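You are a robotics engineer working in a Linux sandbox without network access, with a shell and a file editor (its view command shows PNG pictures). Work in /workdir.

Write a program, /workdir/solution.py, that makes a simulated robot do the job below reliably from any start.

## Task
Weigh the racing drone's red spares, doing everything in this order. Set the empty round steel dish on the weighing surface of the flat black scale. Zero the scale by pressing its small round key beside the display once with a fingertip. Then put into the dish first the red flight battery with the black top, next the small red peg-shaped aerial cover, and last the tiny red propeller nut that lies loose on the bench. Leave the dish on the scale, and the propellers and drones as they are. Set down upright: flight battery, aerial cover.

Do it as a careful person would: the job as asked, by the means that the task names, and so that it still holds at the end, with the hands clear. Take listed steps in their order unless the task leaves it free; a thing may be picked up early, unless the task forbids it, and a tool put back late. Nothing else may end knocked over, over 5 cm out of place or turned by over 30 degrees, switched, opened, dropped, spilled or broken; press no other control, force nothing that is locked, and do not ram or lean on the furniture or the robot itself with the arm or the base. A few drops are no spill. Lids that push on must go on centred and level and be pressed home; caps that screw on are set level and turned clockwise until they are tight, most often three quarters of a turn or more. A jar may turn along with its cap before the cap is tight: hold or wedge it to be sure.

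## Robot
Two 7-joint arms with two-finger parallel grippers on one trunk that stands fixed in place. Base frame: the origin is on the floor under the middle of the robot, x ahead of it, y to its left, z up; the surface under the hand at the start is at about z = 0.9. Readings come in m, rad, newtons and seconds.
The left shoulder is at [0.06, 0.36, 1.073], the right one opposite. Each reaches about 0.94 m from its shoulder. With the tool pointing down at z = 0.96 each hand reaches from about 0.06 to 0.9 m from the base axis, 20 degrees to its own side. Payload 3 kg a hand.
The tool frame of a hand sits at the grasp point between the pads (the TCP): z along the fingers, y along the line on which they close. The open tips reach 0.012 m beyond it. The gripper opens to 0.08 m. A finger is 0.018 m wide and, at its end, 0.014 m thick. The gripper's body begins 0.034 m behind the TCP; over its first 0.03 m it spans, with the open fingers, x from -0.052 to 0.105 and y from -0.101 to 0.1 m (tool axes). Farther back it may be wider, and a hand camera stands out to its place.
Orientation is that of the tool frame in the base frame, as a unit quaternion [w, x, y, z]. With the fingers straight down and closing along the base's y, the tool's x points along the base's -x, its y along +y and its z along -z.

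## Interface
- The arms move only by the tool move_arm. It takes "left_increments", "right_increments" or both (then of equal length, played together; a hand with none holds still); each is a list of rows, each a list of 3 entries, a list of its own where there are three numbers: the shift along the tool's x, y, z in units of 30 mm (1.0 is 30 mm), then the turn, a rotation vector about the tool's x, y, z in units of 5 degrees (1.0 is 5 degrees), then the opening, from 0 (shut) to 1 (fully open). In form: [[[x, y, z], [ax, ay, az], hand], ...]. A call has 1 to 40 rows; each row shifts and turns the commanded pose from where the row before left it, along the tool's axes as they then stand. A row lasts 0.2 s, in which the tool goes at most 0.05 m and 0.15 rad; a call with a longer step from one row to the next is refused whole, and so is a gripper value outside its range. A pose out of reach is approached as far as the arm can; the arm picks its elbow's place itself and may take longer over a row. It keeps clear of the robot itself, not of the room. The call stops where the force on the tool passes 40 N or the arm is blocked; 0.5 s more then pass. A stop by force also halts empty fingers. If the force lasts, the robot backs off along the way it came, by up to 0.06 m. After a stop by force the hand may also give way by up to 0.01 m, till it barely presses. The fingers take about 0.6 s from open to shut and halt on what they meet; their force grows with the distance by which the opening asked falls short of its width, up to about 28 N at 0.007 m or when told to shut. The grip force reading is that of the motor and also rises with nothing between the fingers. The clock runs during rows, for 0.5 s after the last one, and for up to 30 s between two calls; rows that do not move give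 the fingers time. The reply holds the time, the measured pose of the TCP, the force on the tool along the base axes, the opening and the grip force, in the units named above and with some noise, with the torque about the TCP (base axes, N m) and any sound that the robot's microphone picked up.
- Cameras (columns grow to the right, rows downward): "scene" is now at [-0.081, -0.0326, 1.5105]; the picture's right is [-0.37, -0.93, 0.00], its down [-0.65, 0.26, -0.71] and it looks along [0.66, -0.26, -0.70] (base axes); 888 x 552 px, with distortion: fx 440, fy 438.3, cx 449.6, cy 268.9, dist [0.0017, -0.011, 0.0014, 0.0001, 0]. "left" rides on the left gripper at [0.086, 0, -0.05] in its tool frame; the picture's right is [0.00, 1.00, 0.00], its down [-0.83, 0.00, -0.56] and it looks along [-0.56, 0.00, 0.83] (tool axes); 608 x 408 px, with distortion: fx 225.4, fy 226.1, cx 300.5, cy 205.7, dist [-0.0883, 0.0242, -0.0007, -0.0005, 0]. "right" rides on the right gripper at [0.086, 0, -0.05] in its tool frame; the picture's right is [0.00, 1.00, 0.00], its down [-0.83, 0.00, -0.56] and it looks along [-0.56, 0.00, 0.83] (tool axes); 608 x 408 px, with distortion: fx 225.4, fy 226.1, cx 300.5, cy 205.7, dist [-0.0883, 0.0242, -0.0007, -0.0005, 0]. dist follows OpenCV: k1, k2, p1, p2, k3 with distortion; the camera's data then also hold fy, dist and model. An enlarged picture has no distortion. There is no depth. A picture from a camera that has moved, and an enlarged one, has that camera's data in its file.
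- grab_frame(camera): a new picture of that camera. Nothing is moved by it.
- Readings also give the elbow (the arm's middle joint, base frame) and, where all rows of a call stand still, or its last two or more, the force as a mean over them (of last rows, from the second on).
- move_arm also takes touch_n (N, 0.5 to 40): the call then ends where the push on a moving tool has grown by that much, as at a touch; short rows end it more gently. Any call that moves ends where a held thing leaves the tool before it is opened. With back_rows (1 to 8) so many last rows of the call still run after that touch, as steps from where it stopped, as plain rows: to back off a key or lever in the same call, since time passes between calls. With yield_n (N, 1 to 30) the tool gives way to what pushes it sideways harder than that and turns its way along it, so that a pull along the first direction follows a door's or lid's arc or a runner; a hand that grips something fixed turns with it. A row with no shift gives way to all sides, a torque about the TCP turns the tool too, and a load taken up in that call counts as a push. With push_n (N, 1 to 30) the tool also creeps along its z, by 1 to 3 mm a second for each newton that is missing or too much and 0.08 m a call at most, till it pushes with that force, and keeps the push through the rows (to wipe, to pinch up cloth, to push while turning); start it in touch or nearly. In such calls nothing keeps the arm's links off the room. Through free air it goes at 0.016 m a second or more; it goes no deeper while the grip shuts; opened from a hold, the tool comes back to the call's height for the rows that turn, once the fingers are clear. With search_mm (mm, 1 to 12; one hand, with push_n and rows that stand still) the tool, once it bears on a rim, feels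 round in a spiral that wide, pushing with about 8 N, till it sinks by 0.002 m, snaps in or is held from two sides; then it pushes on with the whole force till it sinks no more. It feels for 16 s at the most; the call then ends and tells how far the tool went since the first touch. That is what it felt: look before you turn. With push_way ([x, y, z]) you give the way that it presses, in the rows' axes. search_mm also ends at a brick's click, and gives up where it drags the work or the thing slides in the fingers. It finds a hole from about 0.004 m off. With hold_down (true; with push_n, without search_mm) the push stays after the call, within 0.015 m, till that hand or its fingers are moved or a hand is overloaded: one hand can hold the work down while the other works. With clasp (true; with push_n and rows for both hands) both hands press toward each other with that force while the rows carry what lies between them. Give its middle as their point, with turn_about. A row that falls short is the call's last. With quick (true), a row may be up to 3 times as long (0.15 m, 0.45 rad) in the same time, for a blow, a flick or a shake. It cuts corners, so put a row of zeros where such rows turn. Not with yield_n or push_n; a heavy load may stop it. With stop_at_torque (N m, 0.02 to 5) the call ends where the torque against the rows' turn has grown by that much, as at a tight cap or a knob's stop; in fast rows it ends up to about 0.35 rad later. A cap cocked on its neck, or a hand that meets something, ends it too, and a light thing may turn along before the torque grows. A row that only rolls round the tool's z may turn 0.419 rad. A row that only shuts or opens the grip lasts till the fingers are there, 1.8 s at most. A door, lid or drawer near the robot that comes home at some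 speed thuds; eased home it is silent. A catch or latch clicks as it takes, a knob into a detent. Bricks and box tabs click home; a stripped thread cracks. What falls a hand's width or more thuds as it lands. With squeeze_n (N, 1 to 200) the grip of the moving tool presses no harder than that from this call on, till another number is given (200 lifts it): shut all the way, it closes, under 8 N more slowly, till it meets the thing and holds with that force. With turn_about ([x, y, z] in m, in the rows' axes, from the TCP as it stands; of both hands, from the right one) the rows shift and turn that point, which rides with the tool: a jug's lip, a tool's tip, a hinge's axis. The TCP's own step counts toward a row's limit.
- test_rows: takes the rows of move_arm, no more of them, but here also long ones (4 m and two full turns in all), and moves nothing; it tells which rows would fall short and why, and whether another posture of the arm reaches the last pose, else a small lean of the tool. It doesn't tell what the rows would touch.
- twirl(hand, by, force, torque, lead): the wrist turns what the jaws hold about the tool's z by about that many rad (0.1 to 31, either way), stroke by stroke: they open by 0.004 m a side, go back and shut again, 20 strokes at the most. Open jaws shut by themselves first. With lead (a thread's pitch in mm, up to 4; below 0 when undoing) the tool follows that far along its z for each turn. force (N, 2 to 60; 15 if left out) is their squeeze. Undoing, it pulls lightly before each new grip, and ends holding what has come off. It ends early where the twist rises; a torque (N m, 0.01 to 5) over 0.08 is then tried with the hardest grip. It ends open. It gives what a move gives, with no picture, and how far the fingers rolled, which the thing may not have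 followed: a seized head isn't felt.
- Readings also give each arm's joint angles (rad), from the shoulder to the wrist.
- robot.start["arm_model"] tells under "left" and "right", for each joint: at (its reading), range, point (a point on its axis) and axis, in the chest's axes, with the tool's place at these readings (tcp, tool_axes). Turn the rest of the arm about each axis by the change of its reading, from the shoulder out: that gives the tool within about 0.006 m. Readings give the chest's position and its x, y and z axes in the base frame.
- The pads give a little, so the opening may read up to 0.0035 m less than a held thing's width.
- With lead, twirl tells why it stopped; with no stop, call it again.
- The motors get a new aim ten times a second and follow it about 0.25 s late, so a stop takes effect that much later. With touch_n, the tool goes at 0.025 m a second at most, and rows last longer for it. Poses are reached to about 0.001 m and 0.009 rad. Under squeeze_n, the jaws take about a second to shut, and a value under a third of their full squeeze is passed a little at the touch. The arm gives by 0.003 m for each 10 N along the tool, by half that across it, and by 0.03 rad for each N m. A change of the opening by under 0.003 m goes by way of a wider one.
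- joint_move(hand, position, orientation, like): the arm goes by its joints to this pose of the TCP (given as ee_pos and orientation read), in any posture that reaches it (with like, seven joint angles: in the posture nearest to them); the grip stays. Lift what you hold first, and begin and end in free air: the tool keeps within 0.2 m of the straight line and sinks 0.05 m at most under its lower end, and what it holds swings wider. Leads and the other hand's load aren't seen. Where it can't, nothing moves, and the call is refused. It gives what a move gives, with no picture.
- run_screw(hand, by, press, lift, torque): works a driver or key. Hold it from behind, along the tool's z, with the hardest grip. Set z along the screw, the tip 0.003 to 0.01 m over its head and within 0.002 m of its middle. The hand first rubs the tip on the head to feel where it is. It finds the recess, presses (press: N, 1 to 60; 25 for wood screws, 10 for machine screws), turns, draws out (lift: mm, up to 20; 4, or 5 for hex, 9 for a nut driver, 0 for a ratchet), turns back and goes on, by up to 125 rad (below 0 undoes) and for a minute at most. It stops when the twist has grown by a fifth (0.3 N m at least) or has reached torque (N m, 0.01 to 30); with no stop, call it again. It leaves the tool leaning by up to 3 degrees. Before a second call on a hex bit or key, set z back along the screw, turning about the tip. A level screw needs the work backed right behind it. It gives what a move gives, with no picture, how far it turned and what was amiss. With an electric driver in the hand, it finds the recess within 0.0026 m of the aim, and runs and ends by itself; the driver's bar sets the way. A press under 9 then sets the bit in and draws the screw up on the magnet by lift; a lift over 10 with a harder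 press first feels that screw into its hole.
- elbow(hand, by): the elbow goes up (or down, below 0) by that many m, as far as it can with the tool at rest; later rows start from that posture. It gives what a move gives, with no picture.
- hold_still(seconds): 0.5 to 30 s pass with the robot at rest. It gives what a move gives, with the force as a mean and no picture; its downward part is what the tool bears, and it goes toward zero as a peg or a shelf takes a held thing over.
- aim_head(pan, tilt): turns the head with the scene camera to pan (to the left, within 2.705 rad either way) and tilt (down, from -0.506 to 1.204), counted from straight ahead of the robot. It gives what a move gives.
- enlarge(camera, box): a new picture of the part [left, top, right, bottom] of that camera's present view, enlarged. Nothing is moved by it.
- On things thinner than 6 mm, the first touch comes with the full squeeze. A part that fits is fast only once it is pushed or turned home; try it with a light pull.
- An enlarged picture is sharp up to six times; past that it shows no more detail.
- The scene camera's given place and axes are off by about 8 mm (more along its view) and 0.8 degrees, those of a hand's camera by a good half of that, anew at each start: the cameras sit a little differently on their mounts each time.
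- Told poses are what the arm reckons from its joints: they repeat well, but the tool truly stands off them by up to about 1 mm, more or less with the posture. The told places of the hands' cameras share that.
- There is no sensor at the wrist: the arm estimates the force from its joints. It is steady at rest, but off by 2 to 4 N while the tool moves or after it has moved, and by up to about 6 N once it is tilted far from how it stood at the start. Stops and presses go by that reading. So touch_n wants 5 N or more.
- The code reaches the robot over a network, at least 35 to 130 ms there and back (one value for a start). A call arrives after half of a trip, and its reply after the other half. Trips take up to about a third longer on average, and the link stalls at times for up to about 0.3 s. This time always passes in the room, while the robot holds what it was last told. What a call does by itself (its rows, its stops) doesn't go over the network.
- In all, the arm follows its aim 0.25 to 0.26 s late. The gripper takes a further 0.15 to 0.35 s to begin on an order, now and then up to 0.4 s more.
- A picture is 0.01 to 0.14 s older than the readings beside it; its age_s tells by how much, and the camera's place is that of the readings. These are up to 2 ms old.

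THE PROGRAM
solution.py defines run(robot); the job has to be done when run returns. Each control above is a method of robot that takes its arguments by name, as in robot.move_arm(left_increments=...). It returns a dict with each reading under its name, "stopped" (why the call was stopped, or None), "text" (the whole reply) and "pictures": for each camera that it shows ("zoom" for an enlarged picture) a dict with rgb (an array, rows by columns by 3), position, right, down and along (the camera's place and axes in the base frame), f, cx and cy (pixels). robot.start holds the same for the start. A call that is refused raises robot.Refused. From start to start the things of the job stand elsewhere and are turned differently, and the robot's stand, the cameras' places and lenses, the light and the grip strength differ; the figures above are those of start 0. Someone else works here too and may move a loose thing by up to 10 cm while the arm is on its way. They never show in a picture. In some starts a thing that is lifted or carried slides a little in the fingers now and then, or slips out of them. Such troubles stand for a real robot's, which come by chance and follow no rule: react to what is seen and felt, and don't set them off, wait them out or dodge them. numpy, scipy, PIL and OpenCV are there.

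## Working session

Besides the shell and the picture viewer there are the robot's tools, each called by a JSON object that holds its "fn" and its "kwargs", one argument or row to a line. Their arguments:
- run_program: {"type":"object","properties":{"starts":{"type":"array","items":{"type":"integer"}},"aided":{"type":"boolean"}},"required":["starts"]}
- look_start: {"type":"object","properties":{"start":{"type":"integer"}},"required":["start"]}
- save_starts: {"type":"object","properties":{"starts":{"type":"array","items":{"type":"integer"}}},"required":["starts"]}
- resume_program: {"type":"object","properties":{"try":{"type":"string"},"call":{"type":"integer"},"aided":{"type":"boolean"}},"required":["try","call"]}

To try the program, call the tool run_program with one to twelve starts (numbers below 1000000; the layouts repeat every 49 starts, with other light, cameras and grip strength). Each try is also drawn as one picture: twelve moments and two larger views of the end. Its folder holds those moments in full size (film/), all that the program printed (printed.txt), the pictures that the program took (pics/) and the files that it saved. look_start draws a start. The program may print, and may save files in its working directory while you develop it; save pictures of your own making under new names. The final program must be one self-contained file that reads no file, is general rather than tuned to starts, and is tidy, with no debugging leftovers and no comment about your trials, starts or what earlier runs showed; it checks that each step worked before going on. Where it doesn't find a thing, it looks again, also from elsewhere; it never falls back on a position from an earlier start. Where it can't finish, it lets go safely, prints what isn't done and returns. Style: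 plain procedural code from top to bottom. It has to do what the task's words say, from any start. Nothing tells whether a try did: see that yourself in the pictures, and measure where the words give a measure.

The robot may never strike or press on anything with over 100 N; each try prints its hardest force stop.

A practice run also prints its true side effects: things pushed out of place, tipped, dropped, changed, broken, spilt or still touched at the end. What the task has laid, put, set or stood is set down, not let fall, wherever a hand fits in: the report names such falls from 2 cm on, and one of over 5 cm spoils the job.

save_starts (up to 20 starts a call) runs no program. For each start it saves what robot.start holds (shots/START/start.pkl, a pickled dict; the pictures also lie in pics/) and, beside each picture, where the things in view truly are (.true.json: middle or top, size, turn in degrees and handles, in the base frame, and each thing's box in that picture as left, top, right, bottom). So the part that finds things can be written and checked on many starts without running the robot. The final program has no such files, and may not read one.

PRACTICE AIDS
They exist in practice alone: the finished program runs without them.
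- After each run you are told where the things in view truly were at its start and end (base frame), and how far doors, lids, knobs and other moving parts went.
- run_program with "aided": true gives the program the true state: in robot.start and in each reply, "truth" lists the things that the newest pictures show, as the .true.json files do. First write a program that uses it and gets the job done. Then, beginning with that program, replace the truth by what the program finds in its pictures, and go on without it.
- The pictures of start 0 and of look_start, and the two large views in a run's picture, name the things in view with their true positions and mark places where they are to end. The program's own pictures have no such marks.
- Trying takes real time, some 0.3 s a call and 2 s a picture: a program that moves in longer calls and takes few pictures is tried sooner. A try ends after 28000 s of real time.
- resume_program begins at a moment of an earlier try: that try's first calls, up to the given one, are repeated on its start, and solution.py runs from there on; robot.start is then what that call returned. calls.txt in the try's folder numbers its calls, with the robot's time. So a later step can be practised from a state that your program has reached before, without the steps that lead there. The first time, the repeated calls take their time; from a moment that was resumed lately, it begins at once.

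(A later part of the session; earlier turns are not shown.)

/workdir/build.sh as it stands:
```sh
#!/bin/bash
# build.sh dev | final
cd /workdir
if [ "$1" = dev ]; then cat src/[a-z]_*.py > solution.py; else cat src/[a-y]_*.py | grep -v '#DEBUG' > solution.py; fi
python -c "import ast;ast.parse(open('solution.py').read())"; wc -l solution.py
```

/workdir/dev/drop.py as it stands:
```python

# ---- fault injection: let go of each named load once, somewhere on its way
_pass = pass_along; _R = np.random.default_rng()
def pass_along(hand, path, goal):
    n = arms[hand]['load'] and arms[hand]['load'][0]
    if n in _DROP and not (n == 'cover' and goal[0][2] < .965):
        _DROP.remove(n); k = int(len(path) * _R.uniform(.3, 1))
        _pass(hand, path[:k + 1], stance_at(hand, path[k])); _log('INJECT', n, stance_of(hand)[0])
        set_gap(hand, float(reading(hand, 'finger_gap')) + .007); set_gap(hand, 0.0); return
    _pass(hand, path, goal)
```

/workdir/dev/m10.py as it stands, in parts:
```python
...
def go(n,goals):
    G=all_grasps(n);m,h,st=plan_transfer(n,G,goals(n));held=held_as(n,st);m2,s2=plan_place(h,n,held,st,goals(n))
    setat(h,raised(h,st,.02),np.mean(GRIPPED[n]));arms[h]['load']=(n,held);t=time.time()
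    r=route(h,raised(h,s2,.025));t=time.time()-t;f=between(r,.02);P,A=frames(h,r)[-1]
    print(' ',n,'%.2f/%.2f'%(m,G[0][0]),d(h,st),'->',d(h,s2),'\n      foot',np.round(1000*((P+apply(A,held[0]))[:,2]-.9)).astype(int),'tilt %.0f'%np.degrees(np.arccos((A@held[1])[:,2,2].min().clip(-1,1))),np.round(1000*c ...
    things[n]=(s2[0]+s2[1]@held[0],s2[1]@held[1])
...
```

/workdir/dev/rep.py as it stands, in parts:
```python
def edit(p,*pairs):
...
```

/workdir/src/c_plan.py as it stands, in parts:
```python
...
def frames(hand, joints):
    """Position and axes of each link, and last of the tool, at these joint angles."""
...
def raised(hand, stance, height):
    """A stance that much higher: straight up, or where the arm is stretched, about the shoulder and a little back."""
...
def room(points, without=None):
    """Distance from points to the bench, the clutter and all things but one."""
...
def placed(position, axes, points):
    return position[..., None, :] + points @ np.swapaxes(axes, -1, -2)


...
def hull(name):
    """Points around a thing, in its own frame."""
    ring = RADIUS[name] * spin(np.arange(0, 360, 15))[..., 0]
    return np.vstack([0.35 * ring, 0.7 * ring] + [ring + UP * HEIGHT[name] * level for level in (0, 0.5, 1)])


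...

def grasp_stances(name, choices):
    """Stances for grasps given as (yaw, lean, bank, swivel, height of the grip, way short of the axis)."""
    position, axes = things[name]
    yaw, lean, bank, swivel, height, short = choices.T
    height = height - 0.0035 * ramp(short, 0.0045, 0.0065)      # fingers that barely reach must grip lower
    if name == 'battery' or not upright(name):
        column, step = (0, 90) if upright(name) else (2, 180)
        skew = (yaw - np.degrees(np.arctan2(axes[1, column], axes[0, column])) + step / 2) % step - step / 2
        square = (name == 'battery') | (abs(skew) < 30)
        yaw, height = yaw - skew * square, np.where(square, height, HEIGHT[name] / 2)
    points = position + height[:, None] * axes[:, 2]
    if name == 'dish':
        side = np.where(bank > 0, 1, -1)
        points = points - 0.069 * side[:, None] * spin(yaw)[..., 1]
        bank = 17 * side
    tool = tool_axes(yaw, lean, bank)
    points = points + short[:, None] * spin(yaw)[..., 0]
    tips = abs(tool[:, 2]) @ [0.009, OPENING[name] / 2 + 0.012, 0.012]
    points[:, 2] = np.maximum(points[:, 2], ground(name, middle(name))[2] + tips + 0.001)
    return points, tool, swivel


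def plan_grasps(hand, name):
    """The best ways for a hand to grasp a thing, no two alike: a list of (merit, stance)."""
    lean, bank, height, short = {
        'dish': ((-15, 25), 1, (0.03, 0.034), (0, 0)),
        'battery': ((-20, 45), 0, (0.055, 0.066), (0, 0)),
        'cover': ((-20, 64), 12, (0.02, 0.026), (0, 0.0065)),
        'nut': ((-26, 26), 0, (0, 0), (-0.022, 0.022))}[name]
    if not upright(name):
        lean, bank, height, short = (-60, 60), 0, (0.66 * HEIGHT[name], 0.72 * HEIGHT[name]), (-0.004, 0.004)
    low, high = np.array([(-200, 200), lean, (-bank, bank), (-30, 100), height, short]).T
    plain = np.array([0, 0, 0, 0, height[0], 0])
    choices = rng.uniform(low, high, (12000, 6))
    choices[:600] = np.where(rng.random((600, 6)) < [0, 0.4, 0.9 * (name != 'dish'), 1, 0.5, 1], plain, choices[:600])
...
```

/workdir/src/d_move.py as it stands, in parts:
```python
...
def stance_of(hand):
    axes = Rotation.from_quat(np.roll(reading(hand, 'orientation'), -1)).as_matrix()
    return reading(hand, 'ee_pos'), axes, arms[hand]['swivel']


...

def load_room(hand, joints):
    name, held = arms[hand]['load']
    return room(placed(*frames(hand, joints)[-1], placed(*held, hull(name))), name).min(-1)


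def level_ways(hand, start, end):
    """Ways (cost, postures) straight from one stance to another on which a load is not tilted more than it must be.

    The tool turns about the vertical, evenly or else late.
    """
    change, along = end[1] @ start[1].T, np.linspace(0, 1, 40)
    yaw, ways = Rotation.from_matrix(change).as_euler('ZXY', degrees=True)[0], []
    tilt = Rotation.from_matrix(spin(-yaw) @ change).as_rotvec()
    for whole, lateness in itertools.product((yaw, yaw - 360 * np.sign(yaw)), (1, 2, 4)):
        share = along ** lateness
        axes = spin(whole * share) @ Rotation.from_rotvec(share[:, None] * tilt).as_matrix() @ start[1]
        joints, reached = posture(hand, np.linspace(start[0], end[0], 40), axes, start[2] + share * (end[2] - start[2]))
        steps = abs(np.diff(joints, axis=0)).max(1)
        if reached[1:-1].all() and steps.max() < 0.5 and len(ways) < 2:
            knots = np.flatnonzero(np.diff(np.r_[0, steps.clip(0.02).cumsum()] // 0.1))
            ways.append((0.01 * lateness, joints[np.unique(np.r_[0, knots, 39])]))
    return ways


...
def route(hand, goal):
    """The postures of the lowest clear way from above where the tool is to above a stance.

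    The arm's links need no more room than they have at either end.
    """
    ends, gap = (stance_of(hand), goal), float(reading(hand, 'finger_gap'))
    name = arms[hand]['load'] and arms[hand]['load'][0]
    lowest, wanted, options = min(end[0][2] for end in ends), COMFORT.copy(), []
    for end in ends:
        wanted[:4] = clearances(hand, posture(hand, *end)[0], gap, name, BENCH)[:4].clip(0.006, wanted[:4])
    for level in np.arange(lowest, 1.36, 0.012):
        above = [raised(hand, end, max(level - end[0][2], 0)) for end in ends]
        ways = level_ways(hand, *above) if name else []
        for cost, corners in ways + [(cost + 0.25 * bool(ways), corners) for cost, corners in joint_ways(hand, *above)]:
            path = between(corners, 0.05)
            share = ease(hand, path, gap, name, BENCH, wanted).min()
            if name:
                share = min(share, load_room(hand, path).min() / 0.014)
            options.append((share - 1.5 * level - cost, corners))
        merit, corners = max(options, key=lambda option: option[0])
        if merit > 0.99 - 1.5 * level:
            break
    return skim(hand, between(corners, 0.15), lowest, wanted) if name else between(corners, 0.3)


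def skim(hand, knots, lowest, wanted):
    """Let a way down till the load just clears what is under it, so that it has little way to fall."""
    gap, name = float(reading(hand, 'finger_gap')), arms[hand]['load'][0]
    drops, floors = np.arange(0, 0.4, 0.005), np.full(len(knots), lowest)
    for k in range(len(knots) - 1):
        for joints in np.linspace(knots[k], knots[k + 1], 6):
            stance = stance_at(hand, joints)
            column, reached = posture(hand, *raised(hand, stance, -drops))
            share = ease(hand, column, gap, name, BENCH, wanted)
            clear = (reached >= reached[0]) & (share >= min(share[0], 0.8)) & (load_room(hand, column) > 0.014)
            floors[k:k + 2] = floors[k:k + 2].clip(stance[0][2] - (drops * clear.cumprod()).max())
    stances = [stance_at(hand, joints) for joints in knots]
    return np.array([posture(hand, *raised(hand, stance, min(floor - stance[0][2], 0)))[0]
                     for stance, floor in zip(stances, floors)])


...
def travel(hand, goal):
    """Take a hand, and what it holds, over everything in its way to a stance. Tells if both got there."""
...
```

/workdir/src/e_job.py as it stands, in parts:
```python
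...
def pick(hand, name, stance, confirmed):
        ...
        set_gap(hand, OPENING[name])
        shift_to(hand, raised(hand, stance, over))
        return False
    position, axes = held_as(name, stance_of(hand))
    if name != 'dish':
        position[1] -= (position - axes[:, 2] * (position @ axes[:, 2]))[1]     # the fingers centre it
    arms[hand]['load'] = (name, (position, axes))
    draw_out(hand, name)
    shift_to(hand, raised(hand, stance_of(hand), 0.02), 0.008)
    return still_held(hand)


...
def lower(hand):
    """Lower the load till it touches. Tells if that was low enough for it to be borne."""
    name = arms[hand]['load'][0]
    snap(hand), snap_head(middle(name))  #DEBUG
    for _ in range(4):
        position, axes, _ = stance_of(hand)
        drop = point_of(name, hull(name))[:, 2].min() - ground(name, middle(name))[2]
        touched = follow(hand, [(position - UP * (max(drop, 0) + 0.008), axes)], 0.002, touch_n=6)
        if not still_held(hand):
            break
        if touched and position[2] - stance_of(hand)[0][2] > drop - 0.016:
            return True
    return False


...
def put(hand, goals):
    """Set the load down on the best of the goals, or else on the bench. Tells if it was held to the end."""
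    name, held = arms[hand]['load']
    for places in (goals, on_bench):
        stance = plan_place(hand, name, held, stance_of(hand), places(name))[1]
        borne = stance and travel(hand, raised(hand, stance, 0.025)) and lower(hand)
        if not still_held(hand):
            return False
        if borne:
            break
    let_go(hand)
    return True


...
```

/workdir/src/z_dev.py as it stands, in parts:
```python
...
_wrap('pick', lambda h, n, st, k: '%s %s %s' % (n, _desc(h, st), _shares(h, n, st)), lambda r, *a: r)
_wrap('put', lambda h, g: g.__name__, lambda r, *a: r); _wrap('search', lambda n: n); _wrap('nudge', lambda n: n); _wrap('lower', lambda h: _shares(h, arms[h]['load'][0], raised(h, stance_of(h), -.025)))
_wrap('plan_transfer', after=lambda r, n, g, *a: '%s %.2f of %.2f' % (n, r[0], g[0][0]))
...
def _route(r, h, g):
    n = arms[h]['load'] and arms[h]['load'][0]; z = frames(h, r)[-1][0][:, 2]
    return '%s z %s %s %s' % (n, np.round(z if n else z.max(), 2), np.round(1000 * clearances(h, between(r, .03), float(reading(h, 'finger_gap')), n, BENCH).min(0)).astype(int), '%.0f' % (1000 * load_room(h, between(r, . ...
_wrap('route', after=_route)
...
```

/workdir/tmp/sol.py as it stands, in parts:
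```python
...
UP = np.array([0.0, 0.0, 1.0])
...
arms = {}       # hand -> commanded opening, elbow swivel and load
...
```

```bash
cd /workdir && grep -n "0.014\|0\.025\|0\.02)" src/d_move.py src/e_job.py | cut -c1-170; cat > tmp/e.py <<'E'
import sys;sys.path.insert(0,'dev')
from rep import edit
edit('c_plan.py',"'battery': ((-20, 45), 0, (0.055, 0.066), (0, 0)),","'battery': ((-20, 45), 0, (0.069, 0.071), (0, 0)),",
"\n\n\ndef grasp_stances","""
# A load is carried as high over things as the fingers reach down along it, so that it cannot drag if it slides.
HOVER = {'dish': 0.026, 'battery': 0.016, 'cover': 0.014, 'nut': 0.014}


def grasp_stances""")
edit('d_move.py',"load_room(hand, path).min() / 0.014","load_room(hand, path).min() / 0.014",
('def load_room','def level_ways'),'''def load_room(hand, joints):
    """The room around the load in each posture, as a share of what is wanted."""
    name, held = arms[hand]['load']
    points = placed(*frames(hand, joints)[-1], placed(*held, hull(name)))
    return room(points - UP * (HOVER[name] - 0.014), name).min(-1) / 0.014


''',"load_room(hand, path).min() / 0.014","load_room(hand, path).min()","(load_room(hand, column) > 0.014)","(load_room(hand, column) > 1)",
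"np.arange(0, 0.4, 0.005), np.full","np.arange(0, 0.3, 0.003), np.full")
edit('e_job.py',"raised(hand, stance_of(hand), 0.02), 0.008)","raised(hand, stance_of(hand), HOVER[name] + 0.005), 0.008)",
"travel(hand, raised(hand, stance, 0.025))","travel(hand, raised(hand, stance, HOVER[name] + 0.005))",
"> drop - 0.016:","> drop - HOVER[name]:")
edit('z_dev.py',"1000 * load_room","14 * load_room","stance_of(h), -.025)","stance_of(h), -.02)")
E
python tmp/e.py && sed -i 's/1000\*load_room/14*load_room/; s/raised(h,st,.02)/raised(h,st,HOVER[n]+.005)/; s/raised(h,s2,.025)/raised(h,s2,HOVER[n]+.005)/' dev/m10.py && python dev/m10.py 030_start{4,12,3} 034_start{44,23} | cut -c1-220
```

```text
src/d_move.py:50:def follow(hand, poses, step=0.025, **options):
src/d_move.py:121:            knots = np.flatnonzero(np.diff(np.r_[0, steps.clip(0.02).cumsum()] // 0.1))
src/d_move.py:154:                share = min(share, load_room(hand, path).min() / 0.014)
src/d_move.py:171:            clear = (reached >= reached[0]) & (share >= min(share[0], 0.8)) & (load_room(hand, column) > 0.014)
src/d_move.py:264:            for aside in (-0.02, 0.02):
src/e_job.py:47:    shift_to(hand, raised(hand, stance_of(hand), 0.02), 0.008)
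src/e_job.py:77:        merit = (ramp(room(points + shifts[:, None], name).min(1), 0, 0.014)
src/e_job.py:115:        borne = stance and travel(hand, raised(hand, stance, 0.025)) and lower(hand)
src/e_job.py:139:    stroke = 0.025 * unit(room(top + (RADIUS[name] + 0.008) * ways, name) @ ways)
src/e_job.py:164:    if not (done and accept(name, locate(name, [snap(hand)], things[name][0], 0.025)) and upright(name)):
src/e_job.py:172:        return norm(things[name][0] - point_of('scale', PAN)) < 0.014
030_start4
  dish 1.03/1.03 r [ 0.335 -0.159  0.93 ] y-151 l0 b17 s0 -> r [0.278 0.1   0.948] y-126 l0 b17 s0 
      foot [31 36 36 45 46 47 47 46 46] tilt 0 [160 195 159 121  94  51  41] 16 0.8s
  battery 0.50/0.50 r [ 0.535 -0.26   0.971] y-20 l12 b0 s0 -> r [0.312 0.082 1.003] y30 l12 b0 s0 
      foot [111 111 111  21  24  78  78  78  78  63] tilt 0 [178 195 166 136 100  34  52] 15 1.1s
  cover 0.68/0.69 r [0.827 0.021 0.926] y168 l26 b4 s-0 -> r [0.369 0.069 0.958] y18 l26 b4 s0 
      foot [23 32 32 32 32 32 32 32 32 29 19 26 26 26 23 23 20 19 20 20 20 35 34 46 76 76 76 76 76 73 67] tilt 5 [115 102  48  49  44  14  12] 15 2.9s
  nut 0.54/1.00 l [ 0.376 -0.076  0.914] y-90 l8 b0 s0 -> l [0.324 0.023 0.946] y-110 l8 b0 s0 
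      foot [19 19 25 76 76 76 76 73 58] tilt 0 [146 162 173 113  67  14  13] 16 1.0s
030_start12
  cover -1.14/-1.14 l [0.92  0.024 0.923] y163 l54 b12 s87 -> l [ 0.71  -0.047  0.923] y-152 l54 b12 s0 
      foot [19 22 23 23 21 21 21 22 22 25 27 29 29 28 30 30 29 29 29 29 29 20 19 19] tilt 30 [18 18 23 42 36 19  7] 14 2.2s
  dish 1.03/1.03 r [ 0.444 -0.157  0.93 ] y22 l-0 b-17 s0 -> r [0.387 0.11  0.948] y42 l-0 b-17 s0 
      foot [43 43 36 45 46 47 47 46 46] tilt 0 [262 272 173 104  89  51  41] 13 0.9s
  battery 1.03/1.03 r [ 0.597 -0.184  0.969] y-69 l0 b0 s0 -> r [0.411 0.081 1.001] y-30 l0 b0 s0 
      foot [21 21 21 24 78 78 78 78 63] tilt 0 [263 208 182 153 106  52  46] 15 1.0s
  cover 0.92/1.03 r [ 0.716 -0.044  0.92 ] y-60 l21 b0 s0 -> r [0.468 0.05  0.952] y-15 l21 b-0 s0 
      foot [19 19 22 22 34 34 76 76 76] tilt 0 [195 148 170 120  86  35  20] 14 0.9s
  nut 0.52/1.00 l [ 0.476 -0.078  0.914] y-29 l9 b0 s0 -> l [0.423 0.023 0.946] y-119 l9 b0 s0 
      foot [19 19 19 19 31 43 76 76 76 76 76 76 73 67 52 52] tilt 0 [205 165 185 112  59  12  12] 16 1.7s
030_start3
  dish 1.03/1.03 r [ 0.363 -0.091  0.93 ] y-126 l-0 b17 s0 -> r [0.371 0.139 0.948] y-116 l-0 b17 s0 
      foot [109 109  46  46  46  46  46  46  46] tilt 0 [260 261 209 135 119  72  42] 15 1.0s
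  battery 0.99/0.99 r [ 0.654 -0.198  0.969] y55 l2 b0 s0 -> r [0.411 0.13  1.001] y90 l2 b0 s0 
      foot [21 21 21 21 36 78 78 78 63] tilt 0 [224 169 149 136  99  23  32] 15 0.9s
  cover 0.15/0.37 l [0.925 0.072 0.926] y173 l43 b6 s30 -> l [0.469 0.098 0.958] y-37 l43 b6 s0 
      foot [19 23 26 29 29 32 32 32 32 32 32 32 32 32 29 44 47 50 50 47 47 19 26 29 29 29 26 26 35 35 46 76 76 76 76 67] tilt 4 [35 34 40 70 61 12 13] 15 3.2s
  nut 0.53/1.00 l [ 0.476 -0.025  0.914] y-90 l8 b0 s0 -> l [0.433 0.071 0.946] y-110 l8 b0 s0 
      foot [19 19 25 76 76 76 76 73 61] tilt 0 [213 189 180 113  67  15  13] 16 1.0s
034_start44
  dish 1.03/1.03 r [ 0.394 -0.207  0.93 ] y-156 l0 b17 s0 -> r [0.328 0.05  0.948] y-126 l0 b17 s0 
      foot [31 36 36 45 46 47 47 46 46] tilt 0 [231 263 166 112  89  51  41] 14 0.8s
  battery 0.20/0.20 r [ 0.564 -0.286  0.969] y179 l-1 b0 s0 -> r [0.357 0.024 1.001] y-140 l-1 b0 s0 
      foot [105 105  21  21  33  78  78  78  63] tilt 0 [232 237 197 163 120  34  46] 14 1.0s
  cover 0.52/0.72 r [ 0.876 -0.026  0.922] y-168 l25 b-2 s0 -> r [0.415 0.027 0.954] y32 l25 b-2 s0 
      foot [19 25 28 32 35 35 35 29 29 38 47 47 47 47 44 19 32 32 32 32 32 26 29 29 29 34 52 76 76 76 76 64] tilt 4 [112  86  42  53  41  12  11] 16 3.0s
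  nut 0.67/1.00 l [ 0.428 -0.126  0.914] y-91 l9 b-0 s0 -> l [ 0.393 -0.028  0.946] y-91 l9 b-0 s0 
      foot [19 19 22 73 76 76 76 76 64] tilt 0 [181 148 164 113  66  18  14] 16 1.0s
034_start23
  dish 1.03/1.03 r [ 0.348 -0.203  0.93 ] y18 l0 b-17 s0 -> r [0.282 0.055 0.948] y48 l0 b-17 s0 
      foot [31 36 36 45 46 47 47 46 46] tilt 0 [166 202 163 104  88  51  41] 14 0.8s
  battery 1.01/1.01 r [ 0.496 -0.238  0.969] y78 l0 b0 s0 -> r [0.306 0.025 1.001] y120 l0 b0 s0 
      foot [21 21 21 24 78 78 78 78 63] tilt 0 [168 200 172 148 101  40  50] 15 1.0s
  cover 0.67/0.88 r [ 0.826 -0.026  0.925] y154 l24 b6 s14 -> r [0.358 0.035 0.957] y44 l24 b6 s0 
      foot [19 35 35 35 35 28 50 50 50 47 19 32 32 32 32 19 32 34 76 76 76 76 73] tilt 4 [142 133  42  67  48  23   8] 14 2.2s
  nut 0.65/1.00 l [ 0.377 -0.125  0.914] y-92 l9 b0 s0 -> l [ 0.343 -0.027  0.946] y-92 l9 b0 s0 
      foot [19 19 22 73 76 76 76 73 64] tilt 0 [141 147 162 113  66  18  14] 16 1.0s
```

```bash
cd /workdir && ./build.sh dev && (echo "_DROP = ['dish','battery']"; cat dev/drop.py) >> solution.py
```

```text
1483 solution.py
```

{"fn": "run_program", "kwargs": {
  "starts": [7,11,16,44,13],
  "aided": true
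}}

```text
start 7: the program ran to its end; ended at 568 s after 340 calls; force stops 0; side effects: pack tipped; picture: runs/035_start7/film.png
truly, at the start (base frame, m): steel parts dish middle [0.37, -0.22, 0.921], turned -90.0 degrees; kitchen scale pan top [0.332, 0.06, 0.918], turned 90.0 degrees; kitchen scale tare button middle [0.424, 0.109, 0.919], slid to -0.0 (shut 0.0, open 0.002); flight battery middle [0.533, -0.243, 0.939], turned 124.0 degrees; dish top [0.37, -0.22, 0.914], turned -90.0 degrees; aerial cover middle [0.827, 0.024, 0.914], turned -90.0 degrees; propeller nut middle [0.377, -0.076, 0.903], turned -90.0 degrees; propeller nut middle [0.417, 0.199, 1.072], turned -91.0 degrees; research drone rear right motor middle [0.417, 0.199, 1.054], turned to -0.0 degrees (shut 0.0, open 360.0); propeller nut middle [0.499, -0.325, 0.993], turned -90.0 degrees; propeller nut middle [0.655, 0.302, 1.07], turned -90.0 degrees; large clockwise propeller middle [0.517, -0.333, 0.986], turned -22.0 degrees; survey drone front left motor middle [0.499, -0.325, 0.976], turned to 0.0 degrees (shut 0.0, open 360.0); second research drone front right motor middle [0.655, 0.302, 1.052], turned to -0.0 degrees (shut 0.0, open 360.0); propeller nut middle [0.813, -0.208, 0.936], turned -90.0 degrees; sensor frame middle [0.715, -0.593, 0.953], turned -90.0 degrees
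truly, at the end (base frame, m): steel parts dish middle [0.339, 0.058, 0.939], turned -57.0 degrees; kitchen scale pan top [0.332, 0.06, 0.918], turned 90.0 degrees; kitchen scale tare button middle [0.424, 0.109, 0.919], slid to -0.0 (shut 0.0, open 0.002); flight battery middle [0.319, 0.075, 0.971], turned 16.0 degrees; dish top [0.339, 0.058, 0.932], turned -57.0 degrees; aerial cover middle [0.376, 0.067, 0.946], turned 120.0 degrees; propeller nut middle [0.339, 0.019, 0.935], turned -113.0 degrees; propeller nut middle [0.384, 0.51, 1.072], turned -91.0 degrees; research drone front left motor middle [0.384, 0.51, 1.054], turned to -0.0 degrees (shut 0.0, open 360.0); propeller nut middle [0.546, 0.416, 1.072], turned -91.0 degrees; research drone rear left motor middle [0.546, 0.416, 1.054], turned to 0.0 degrees (shut 0.0, open 360.0); usb plug middle [0.3, 0.452, 1.019], turned -123.0 degrees; research drone middle [0.398, 0.355, 1.032], turned -91.0 degrees; usb cable middle [0.318, 0.473, 1.004]; usb plug middle [0.277, 0.436, 1.017], turned -123.0 degrees; propeller nut middle [0.248, 0.284, 1.072], turned -91.0 degrees
truly, parts that move: kitchen scale tare button slides from 0 (shut) to 2 (open) mm: -0 at the start, -0 to 1.5 on the way, -0 at the end; research drone rear right motor turns from 0 (shut) to 360 (open) degrees: -0 at the start, -0 to -0 on the way, -0 at the end; survey drone front left motor turns from 0 (shut) to 360 (open) degrees: 0 at the start, 0 to 0 on the way, 0 at the end; second research drone front right motor turns from 0 (shut) to 360 (open) degrees: -0 at the start, -0 to -0 on the way, -0 at the end; research drone front left motor turns from 0 (shut) to 360 (open) degrees: -0 at the start, -0 to -0 on the way, -0 at the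 end; research drone rear left motor turns from 0 (shut) to 360 (open) degrees: 0 at the start, 0 to 0 on the way, 0 at the end; research drone front right motor turns from 0 (shut) to 360 (open) degrees: -0 at the start, -0 to -0 on the way, -0 at the end; far racing drone front left motor turns from 0 (shut) to 360 (open) degrees: -0 at the start, -0 to -0 on the way, -0 at the end
The battery slipped from the fingers.

start 11: the program ran to its end; ended at 465 s after 320 calls; force stops 0; side effects: none; picture: runs/035_start11/film.png
truly, at the start (base frame, m): steel parts dish middle [0.42, -0.22, 0.921], turned -90.0 degrees; kitchen scale pan top [0.382, 0.06, 0.918], turned 90.0 degrees; kitchen scale tare button middle [0.474, 0.109, 0.919], slid to -0.0 (shut 0.0, open 0.002); flight battery middle [0.561, -0.192, 0.939], turned 24.0 degrees; dish top [0.42, -0.22, 0.914], turned -90.0 degrees; aerial cover middle [0.877, 0.024, 0.914], turned -90.0 degrees; propeller nut middle [0.427, -0.076, 0.903], turned -90.0 degrees; propeller nut middle [0.471, 0.202, 1.072], turned -90.0 degrees; research drone rear right motor middle [0.471, 0.202, 1.054], turned to -0.0 degrees (shut 0.0, open 360.0); propeller nut middle [0.549, -0.325, 0.993], turned -90.0 degrees; large clockwise propeller middle [0.567, -0.333, 0.986], turned -22.0 degrees; survey drone front left motor middle [0.549, -0.325, 0.976], turned to 0.0 degrees (shut 0.0, open 360.0); propeller nut middle [0.339, -0.342, 0.993], turned -90.0 degrees; survey drone middle [0.461, -0.478, 1.004], turned -90.0 degrees; large anticlockwise propeller middle [0.322, -0.353, 0.986], turned -150.0 degrees; survey drone front right motor middle [0.339, -0.342, 0.976], turned to 0.0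 degrees (shut 0.0, open 360.0)
truly, at the end (base frame, m): steel parts dish middle [0.384, 0.063, 0.939], turned -57.0 degrees; kitchen scale pan top [0.382, 0.06, 0.918], turned 90.0 degrees; kitchen scale tare button middle [0.474, 0.109, 0.919], slid to -0.0 (shut 0.0, open 0.002); flight battery middle [0.362, 0.085, 0.971], turned 68.0 degrees; dish top [0.384, 0.063, 0.932], turned -57.0 degrees; aerial cover middle [0.421, 0.052, 0.946], turned 79.0 degrees; propeller nut middle [0.376, 0.026, 0.935], turned -150.0 degrees; propeller nut middle [0.43, 0.512, 1.072], turned -90.0 degrees; research drone front left motor middle [0.43, 0.512, 1.054], turned to -0.0 degrees (shut 0.0, open 360.0); usb plug middle [0.348, 0.452, 1.019], turned -122.0 degrees; usb plug middle [0.325, 0.436, 1.017], turned -122.0 degrees; research drone rear left motor middle [0.595, 0.422, 1.054], turned to -0.0 degrees (shut 0.0, open 360.0); propeller nut middle [0.3, 0.283, 1.072], turned -90.0 degrees; usb plug middle [0.312, 0.419, 1.016], turned -122.0 degrees; research drone middle [0.448, 0.357, 1.032], turned -90.0 degrees; research drone front right motor middle [0.3, 0.283, 1.054], turned to -0.0 degrees (shut 0.0, open 360.0)
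truly, parts that move: kitchen scale tare button slides from 0 (shut) to 2 (open) mm: -0 at the start, -0 to 1.5 on the way, -0 at the end; research drone rear right motor turns from 0 (shut) to 360 (open) degrees: -0 at the start, -0 to -0 on the way, -0 at the end; survey drone front left motor turns from 0 (shut) to 360 (open) degrees: 0 at the start, 0 to 0 on the way, 0 at the end; survey drone front right motor turns from 0 (shut) to 360 (open) degrees: 0 at the start, 0 to 0 on the way, 0 at the end; research drone front left motor turns from 0 (shut) to 360 (open) degrees: -0 at the start, -0 to -0 on the way, -0 at the end; research drone rear left motor turns from 0 (shut) to 360 (open) degrees: -0 at the start, -0 to -0 on the way, -0 at the end; research drone front right motor turns from 0 (shut) to 360 (open) degrees: -0 at the start, -0 to -0 on the way, -0 at the end; second research drone front right motor turns from 0 (shut) to 360 (open) degrees: -0 at the start, -0 to -0 on the way, -0 at the end
The dish slipped from the fingers.
The battery slipped from the fingers.

start 16: the program ran to its end; ended at 579 s after 356 calls; force stops 0; side effects: none; picture: runs/035_start16/film.png
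truly, at the start (base frame, m): steel parts dish middle [0.47, -0.17, 0.921], turned -90.0 degrees; kitchen scale pan top [0.432, 0.11, 0.918], turned 90.0 degrees; kitchen scale tare button middle [0.524, 0.158, 0.919], slid to -0.0 (shut 0.0, open 0.002); flight battery middle [0.589, -0.181, 0.939], turned 168.0 degrees; dish top [0.47, -0.17, 0.914], turned -90.0 degrees; aerial cover middle [0.927, 0.073, 0.914], turned -90.0 degrees; propeller nut middle [0.477, -0.026, 0.903], turned -90.0 degrees; propeller nut middle [0.521, 0.251, 1.072], turned -90.0 degrees; propeller nut middle [0.755, 0.352, 1.07], turned -90.0 degrees; research drone rear right motor middle [0.521, 0.251, 1.054], turned to -0.0 degrees (shut 0.0, open 360.0); second research drone front right motor middle [0.755, 0.352, 1.052], turned to -0.0 degrees (shut 0.0, open 360.0); propeller nut middle [0.598, -0.275, 0.993], turned -90.0 degrees; large clockwise propeller middle [0.616, -0.283, 0.986], turned -22.0 degrees; survey drone front left motor middle [0.598, -0.275, 0.976], turned to 0.0 degrees (shut 0.0, open 360.0); propeller nut middle [0.389, -0.293, 0.993], turned -90.0 degrees; propeller nut middle [0.645, 0.472, 1.072], turned -90.0 degrees
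truly, at the end (base frame, m): steel parts dish middle [0.434, 0.102, 0.939], turned -56.0 degrees; kitchen scale pan top [0.432, 0.11, 0.918], turned 90.0 degrees; kitchen scale tare button middle [0.524, 0.158, 0.919], slid to -0.0 (shut 0.0, open 0.002); flight battery middle [0.406, 0.117, 0.971], turned -180.0 degrees; dish top [0.434, 0.102, 0.932], turned -56.0 degrees; aerial cover middle [0.458, 0.076, 0.946], turned 12.0 degrees; propeller nut middle [0.425, 0.066, 0.935], turned -111.0 degrees; propeller nut middle [0.48, 0.562, 1.072], turned -90.0 degrees; propeller nut middle [0.35, 0.333, 1.072], turned -90.0 degrees; research drone front left motor middle [0.48, 0.562, 1.054], turned to -0.0 degrees (shut 0.0, open 360.0); research drone front right motor middle [0.35, 0.333, 1.054], turned to -0.0 degrees (shut 0.0, open 360.0); usb plug middle [0.398, 0.502, 1.019], turned -122.0 degrees; usb plug middle [0.375, 0.486, 1.017], turned -122.0 degrees; usb plug middle [0.362, 0.469, 1.016], turned -122.0 degrees; usb cable middle [0.337, 0.445, 1.006]; research drone middle [0.499, 0.407, 1.032], turned -90.0 degrees
truly, parts that move: kitchen scale tare button slides from 0 (shut) to 2 (open) mm: -0 at the start, -0 to 1.3 on the way, -0 at the end; research drone rear right motor turns from 0 (shut) to 360 (open) degrees: -0 at the start, -0 to -0 on the way, -0 at the end; second research drone front right motor turns from 0 (shut) to 360 (open) degrees: -0 at the start, -0 to -0 on the way, -0 at the end; survey drone front left motor turns from 0 (shut) to 360 (open) degrees: 0 at the start, 0 to 0 on the way, 0 at the end; survey drone front right motor turns from 0 (shut) to 360 (open) degrees: 0 at the start, 0 to 0 on the way, 0 at the end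; research drone front left motor turns from 0 (shut) to 360 (open) degrees: -0 at the start, -0 to -0 on the way, -0 at the end; research drone front right motor turns from 0 (shut) to 360 (open) degrees: -0 at the start, -0 to -0 on the way, -0 at the end; research drone rear left motor turns from 0 (shut) to 360 (open) degrees: -0 at the start, -0 to -0 on the way, -0 at the end
The battery slipped from the fingers.
The cover slipped from the fingers.

start 44: the program ran to its end; ended at 548 s after 355 calls; force stops 0; side effects: none; picture: runs/035_start44/film.png
truly, at the start (base frame, m): steel parts dish middle [0.42, -0.27, 0.921], turned -90.0 degrees; kitchen scale pan top [0.382, 0.01, 0.918], turned 90.0 degrees; kitchen scale tare button middle [0.474, 0.058, 0.919], slid to -0.0 (shut 0.0, open 0.002); flight battery middle [0.567, -0.287, 0.939], turned -92.0 degrees; dish top [0.42, -0.27, 0.914], turned -90.0 degrees; aerial cover middle [0.877, -0.027, 0.914], turned -90.0 degrees; propeller nut middle [0.427, -0.126, 0.903], turned -90.0 degrees; research drone rear right motor middle [0.471, 0.151, 1.054], turned to -0.0 degrees (shut 0.0, open 360.0); propeller nut middle [0.3, 0.233, 1.072], turned -90.0 degrees; research drone front right motor middle [0.3, 0.233, 1.054], turned to -0.0 degrees (shut 0.0, open 360.0); propeller nut middle [0.548, -0.375, 0.993], turned -90.0 degrees; large clockwise propeller middle [0.566, -0.383, 0.986], turned -22.0 degrees; kitchen scale middle [0.4, 0.01, 0.909], turned 90.0 degrees; survey drone front left motor middle [0.548, -0.375, 0.976], turned to 0.0 degrees (shut 0.0, open 360.0); survey drone middle [0.461, -0.529, 1.004], turned -90.0 degrees; propeller nut middle [0.339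, -0.393, 0.993], turned -90.0 degrees
truly, at the end (base frame, m): steel parts dish middle [0.388, 0.01, 0.939], turned -79.0 degrees; kitchen scale pan top [0.382, 0.01, 0.918], turned 90.0 degrees; kitchen scale tare button middle [0.474, 0.059, 0.919], slid to -0.0 (shut 0.0, open 0.002); flight battery middle [0.368, 0.034, 0.971], turned -38.0 degrees; dish top [0.388, 0.01, 0.932], turned -79.0 degrees; aerial cover middle [0.426, 0.019, 0.946], turned 100.0 degrees; propeller nut middle [0.372, -0.024, 0.935], turned -124.0 degrees; propeller nut middle [0.43, 0.462, 1.072], turned -90.0 degrees; research drone front left motor middle [0.43, 0.462, 1.054], turned to -0.0 degrees (shut 0.0, open 360.0); usb plug middle [0.348, 0.402, 1.019], turned -122.0 degrees; usb plug middle [0.325, 0.386, 1.017], turned -122.0 degrees; usb plug middle [0.312, 0.369, 1.016], turned -122.0 degrees; propeller nut middle [0.337, -0.395, 0.993], turned -89.0 degrees; usb cable middle [0.309, 0.409, 0.997]; research drone middle [0.449, 0.307, 1.032], turned -90.0 degrees; large anticlockwise propeller middle [0.321, -0.406, 0.986], turned -149.0 degrees
truly, parts that move: kitchen scale tare button slides from 0 (shut) to 2 (open) mm: -0 at the start, -0 to 1.4 on the way, -0 at the end; research drone rear right motor turns from 0 (shut) to 360 (open) degrees: -0 at the start, -0 to -0 on the way, -0 at the end; research drone front right motor turns from 0 (shut) to 360 (open) degrees: -0 at the start, -0 to -0 on the way, -0 at the end; survey drone front left motor turns from 0 (shut) to 360 (open) degrees: 0 at the start, -0.5 to 2.5 on the way, -0.5 at the end; research drone front left motor turns from 0 (shut) to 360 (open) degrees: -0 at the start, -0 to -0 on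 the way, -0 at the end; survey drone front right motor turns from 0 (shut) to 360 (open) degrees: 0 at the start, 0 to 0 on the way, 0 at the end; research drone rear left motor turns from 0 (shut) to 360 (open) degrees: -0 at the start, -0 to -0 on the way, -0 at the end; second research drone front right motor turns from 0 (shut) to 360 (open) degrees: -0 at the start, -0 to -0 on the way, -0 at the end
The dish slipped from the fingers.
The key clicked, but zero could not be read on the display.
The battery slipped from the fingers.

start 13: the program ran to its end; ended at 479 s after 309 calls; force stops 0; side effects: none; picture: runs/035_start13/film.png
truly, at the start (base frame, m): steel parts dish middle [0.42, -0.22, 0.921], turned -90.0 degrees; kitchen scale pan top [0.382, 0.06, 0.918], turned 90.0 degrees; kitchen scale tare button middle [0.474, 0.108, 0.919], slid to -0.0 (shut 0.0, open 0.002); flight battery middle [0.6, -0.237, 0.939], turned 90.0 degrees; dish top [0.42, -0.22, 0.914], turned -90.0 degrees; aerial cover middle [0.877, 0.023, 0.914], turned -90.0 degrees; propeller nut middle [0.427, -0.076, 0.903], turned -90.0 degrees; propeller nut middle [0.471, 0.201, 1.072], turned -90.0 degrees; research drone rear right motor middle [0.471, 0.201, 1.054], turned to -0.0 degrees (shut 0.0, open 360.0); propeller nut middle [0.3, 0.283, 1.072], turned -90.0 degrees; kitchen scale middle [0.4, 0.06, 0.909], turned 90.0 degrees; research drone front right motor middle [0.3, 0.283, 1.054], turned to -0.0 degrees (shut 0.0, open 360.0); propeller nut middle [0.548, -0.325, 0.993], turned -90.0 degrees; large clockwise propeller middle [0.566, -0.333, 0.986], turned -22.0 degrees; survey drone front left motor middle [0.548, -0.325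, 0.976], turned to 0.0 degrees (shut 0.0, open 360.0); survey drone middle [0.461, -0.479, 1.004], turned -90.0 degrees
truly, at the end (base frame, m): steel parts dish middle [0.387, 0.056, 0.939], turned -16.0 degrees; kitchen scale pan top [0.382, 0.06, 0.918], turned 90.0 degrees; kitchen scale tare button middle [0.474, 0.108, 0.919], slid to -0.0 (shut 0.0, open 0.002); flight battery middle [0.358, 0.072, 0.971], turned 130.0 degrees; dish top [0.387, 0.056, 0.932], turned -16.0 degrees; aerial cover middle [0.418, 0.077, 0.946], turned 100.0 degrees; propeller nut middle [0.398, 0.026, 0.935], turned -171.0 degrees; propeller nut middle [0.43, 0.512, 1.072], turned -90.0 degrees; research drone front left motor middle [0.43, 0.512, 1.054], turned to -0.0 degrees (shut 0.0, open 360.0); usb plug middle [0.348, 0.452, 1.019], turned -122.0 degrees; research drone rear left motor middle [0.595, 0.422, 1.054], turned to -0.0 degrees (shut 0.0, open 360.0); usb plug middle [0.325, 0.436, 1.017], turned -122.0 degrees; propeller nut middle [0.3, 0.283, 1.072], turned -90.0 degrees; usb plug middle [0.312, 0.419, 1.016], turned -122.0 degrees; research drone middle [0.449, 0.357, 1.032], turned -90.0 degrees; research drone front right motor middle [0.3, 0.283, 1.054], turned to -0.0 degrees (shut 0.0, open 360.0)
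truly, parts that move: kitchen scale tare button slides from 0 (shut) to 2 (open) mm: -0 at the start, -0 to 1.4 on the way, -0 at the end; research drone rear right motor turns from 0 (shut) to 360 (open) degrees: -0 at the start, -0 to -0 on the way, -0 at the end; research drone front right motor turns from 0 (shut) to 360 (open) degrees: -0 at the start, -0 to -0 on the way, -0 at the end; survey drone front left motor turns from 0 (shut) to 360 (open) degrees: 0 at the start, 0 to 0 on the way, 0 at the end; research drone front left motor turns from 0 (shut) to 360 (open) degrees: -0 at the start, -0 to -0 on the way, -0 at the end; research drone rear left motor turns from 0 (shut) to 360 (open) degrees: -0 at the start, -0 to -0 on the way, -0 at the end; second research drone front right motor turns from 0 (shut) to 360 (open) degrees: -0 at the start, -0 to -0 on the way, -0 at the end; far racing drone front left motor turns from 0 (shut) to 360 (open) degrees: -0 at the start, -0 to -0 on the way, -0 at the end
The battery slipped from the fingers.
The nut slipped from the fingers.
Not done: the battery is not seen in its place.
```

```bash
cd /workdir; ./build.sh dev; wc -l src/* solution.py; ls runs | tail -20
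```

```text
1483 solution.py
   133 src/a_head.py
   335 src/b_pictures.py
   332 src/c_plan.py
   319 src/d_move.py
   287 src/e_job.py
    77 src/z_dev.py
  1483 solution.py
  2966 total
030_start9
031_start25
031_start3
031_start39
031_start5
031_start8
031_start9
032_start39
033_start39
034_start11
034_start13
034_start16
034_start23
034_start44
034_start7
035_start11
035_start13
035_start16
035_start44
035_start7
```

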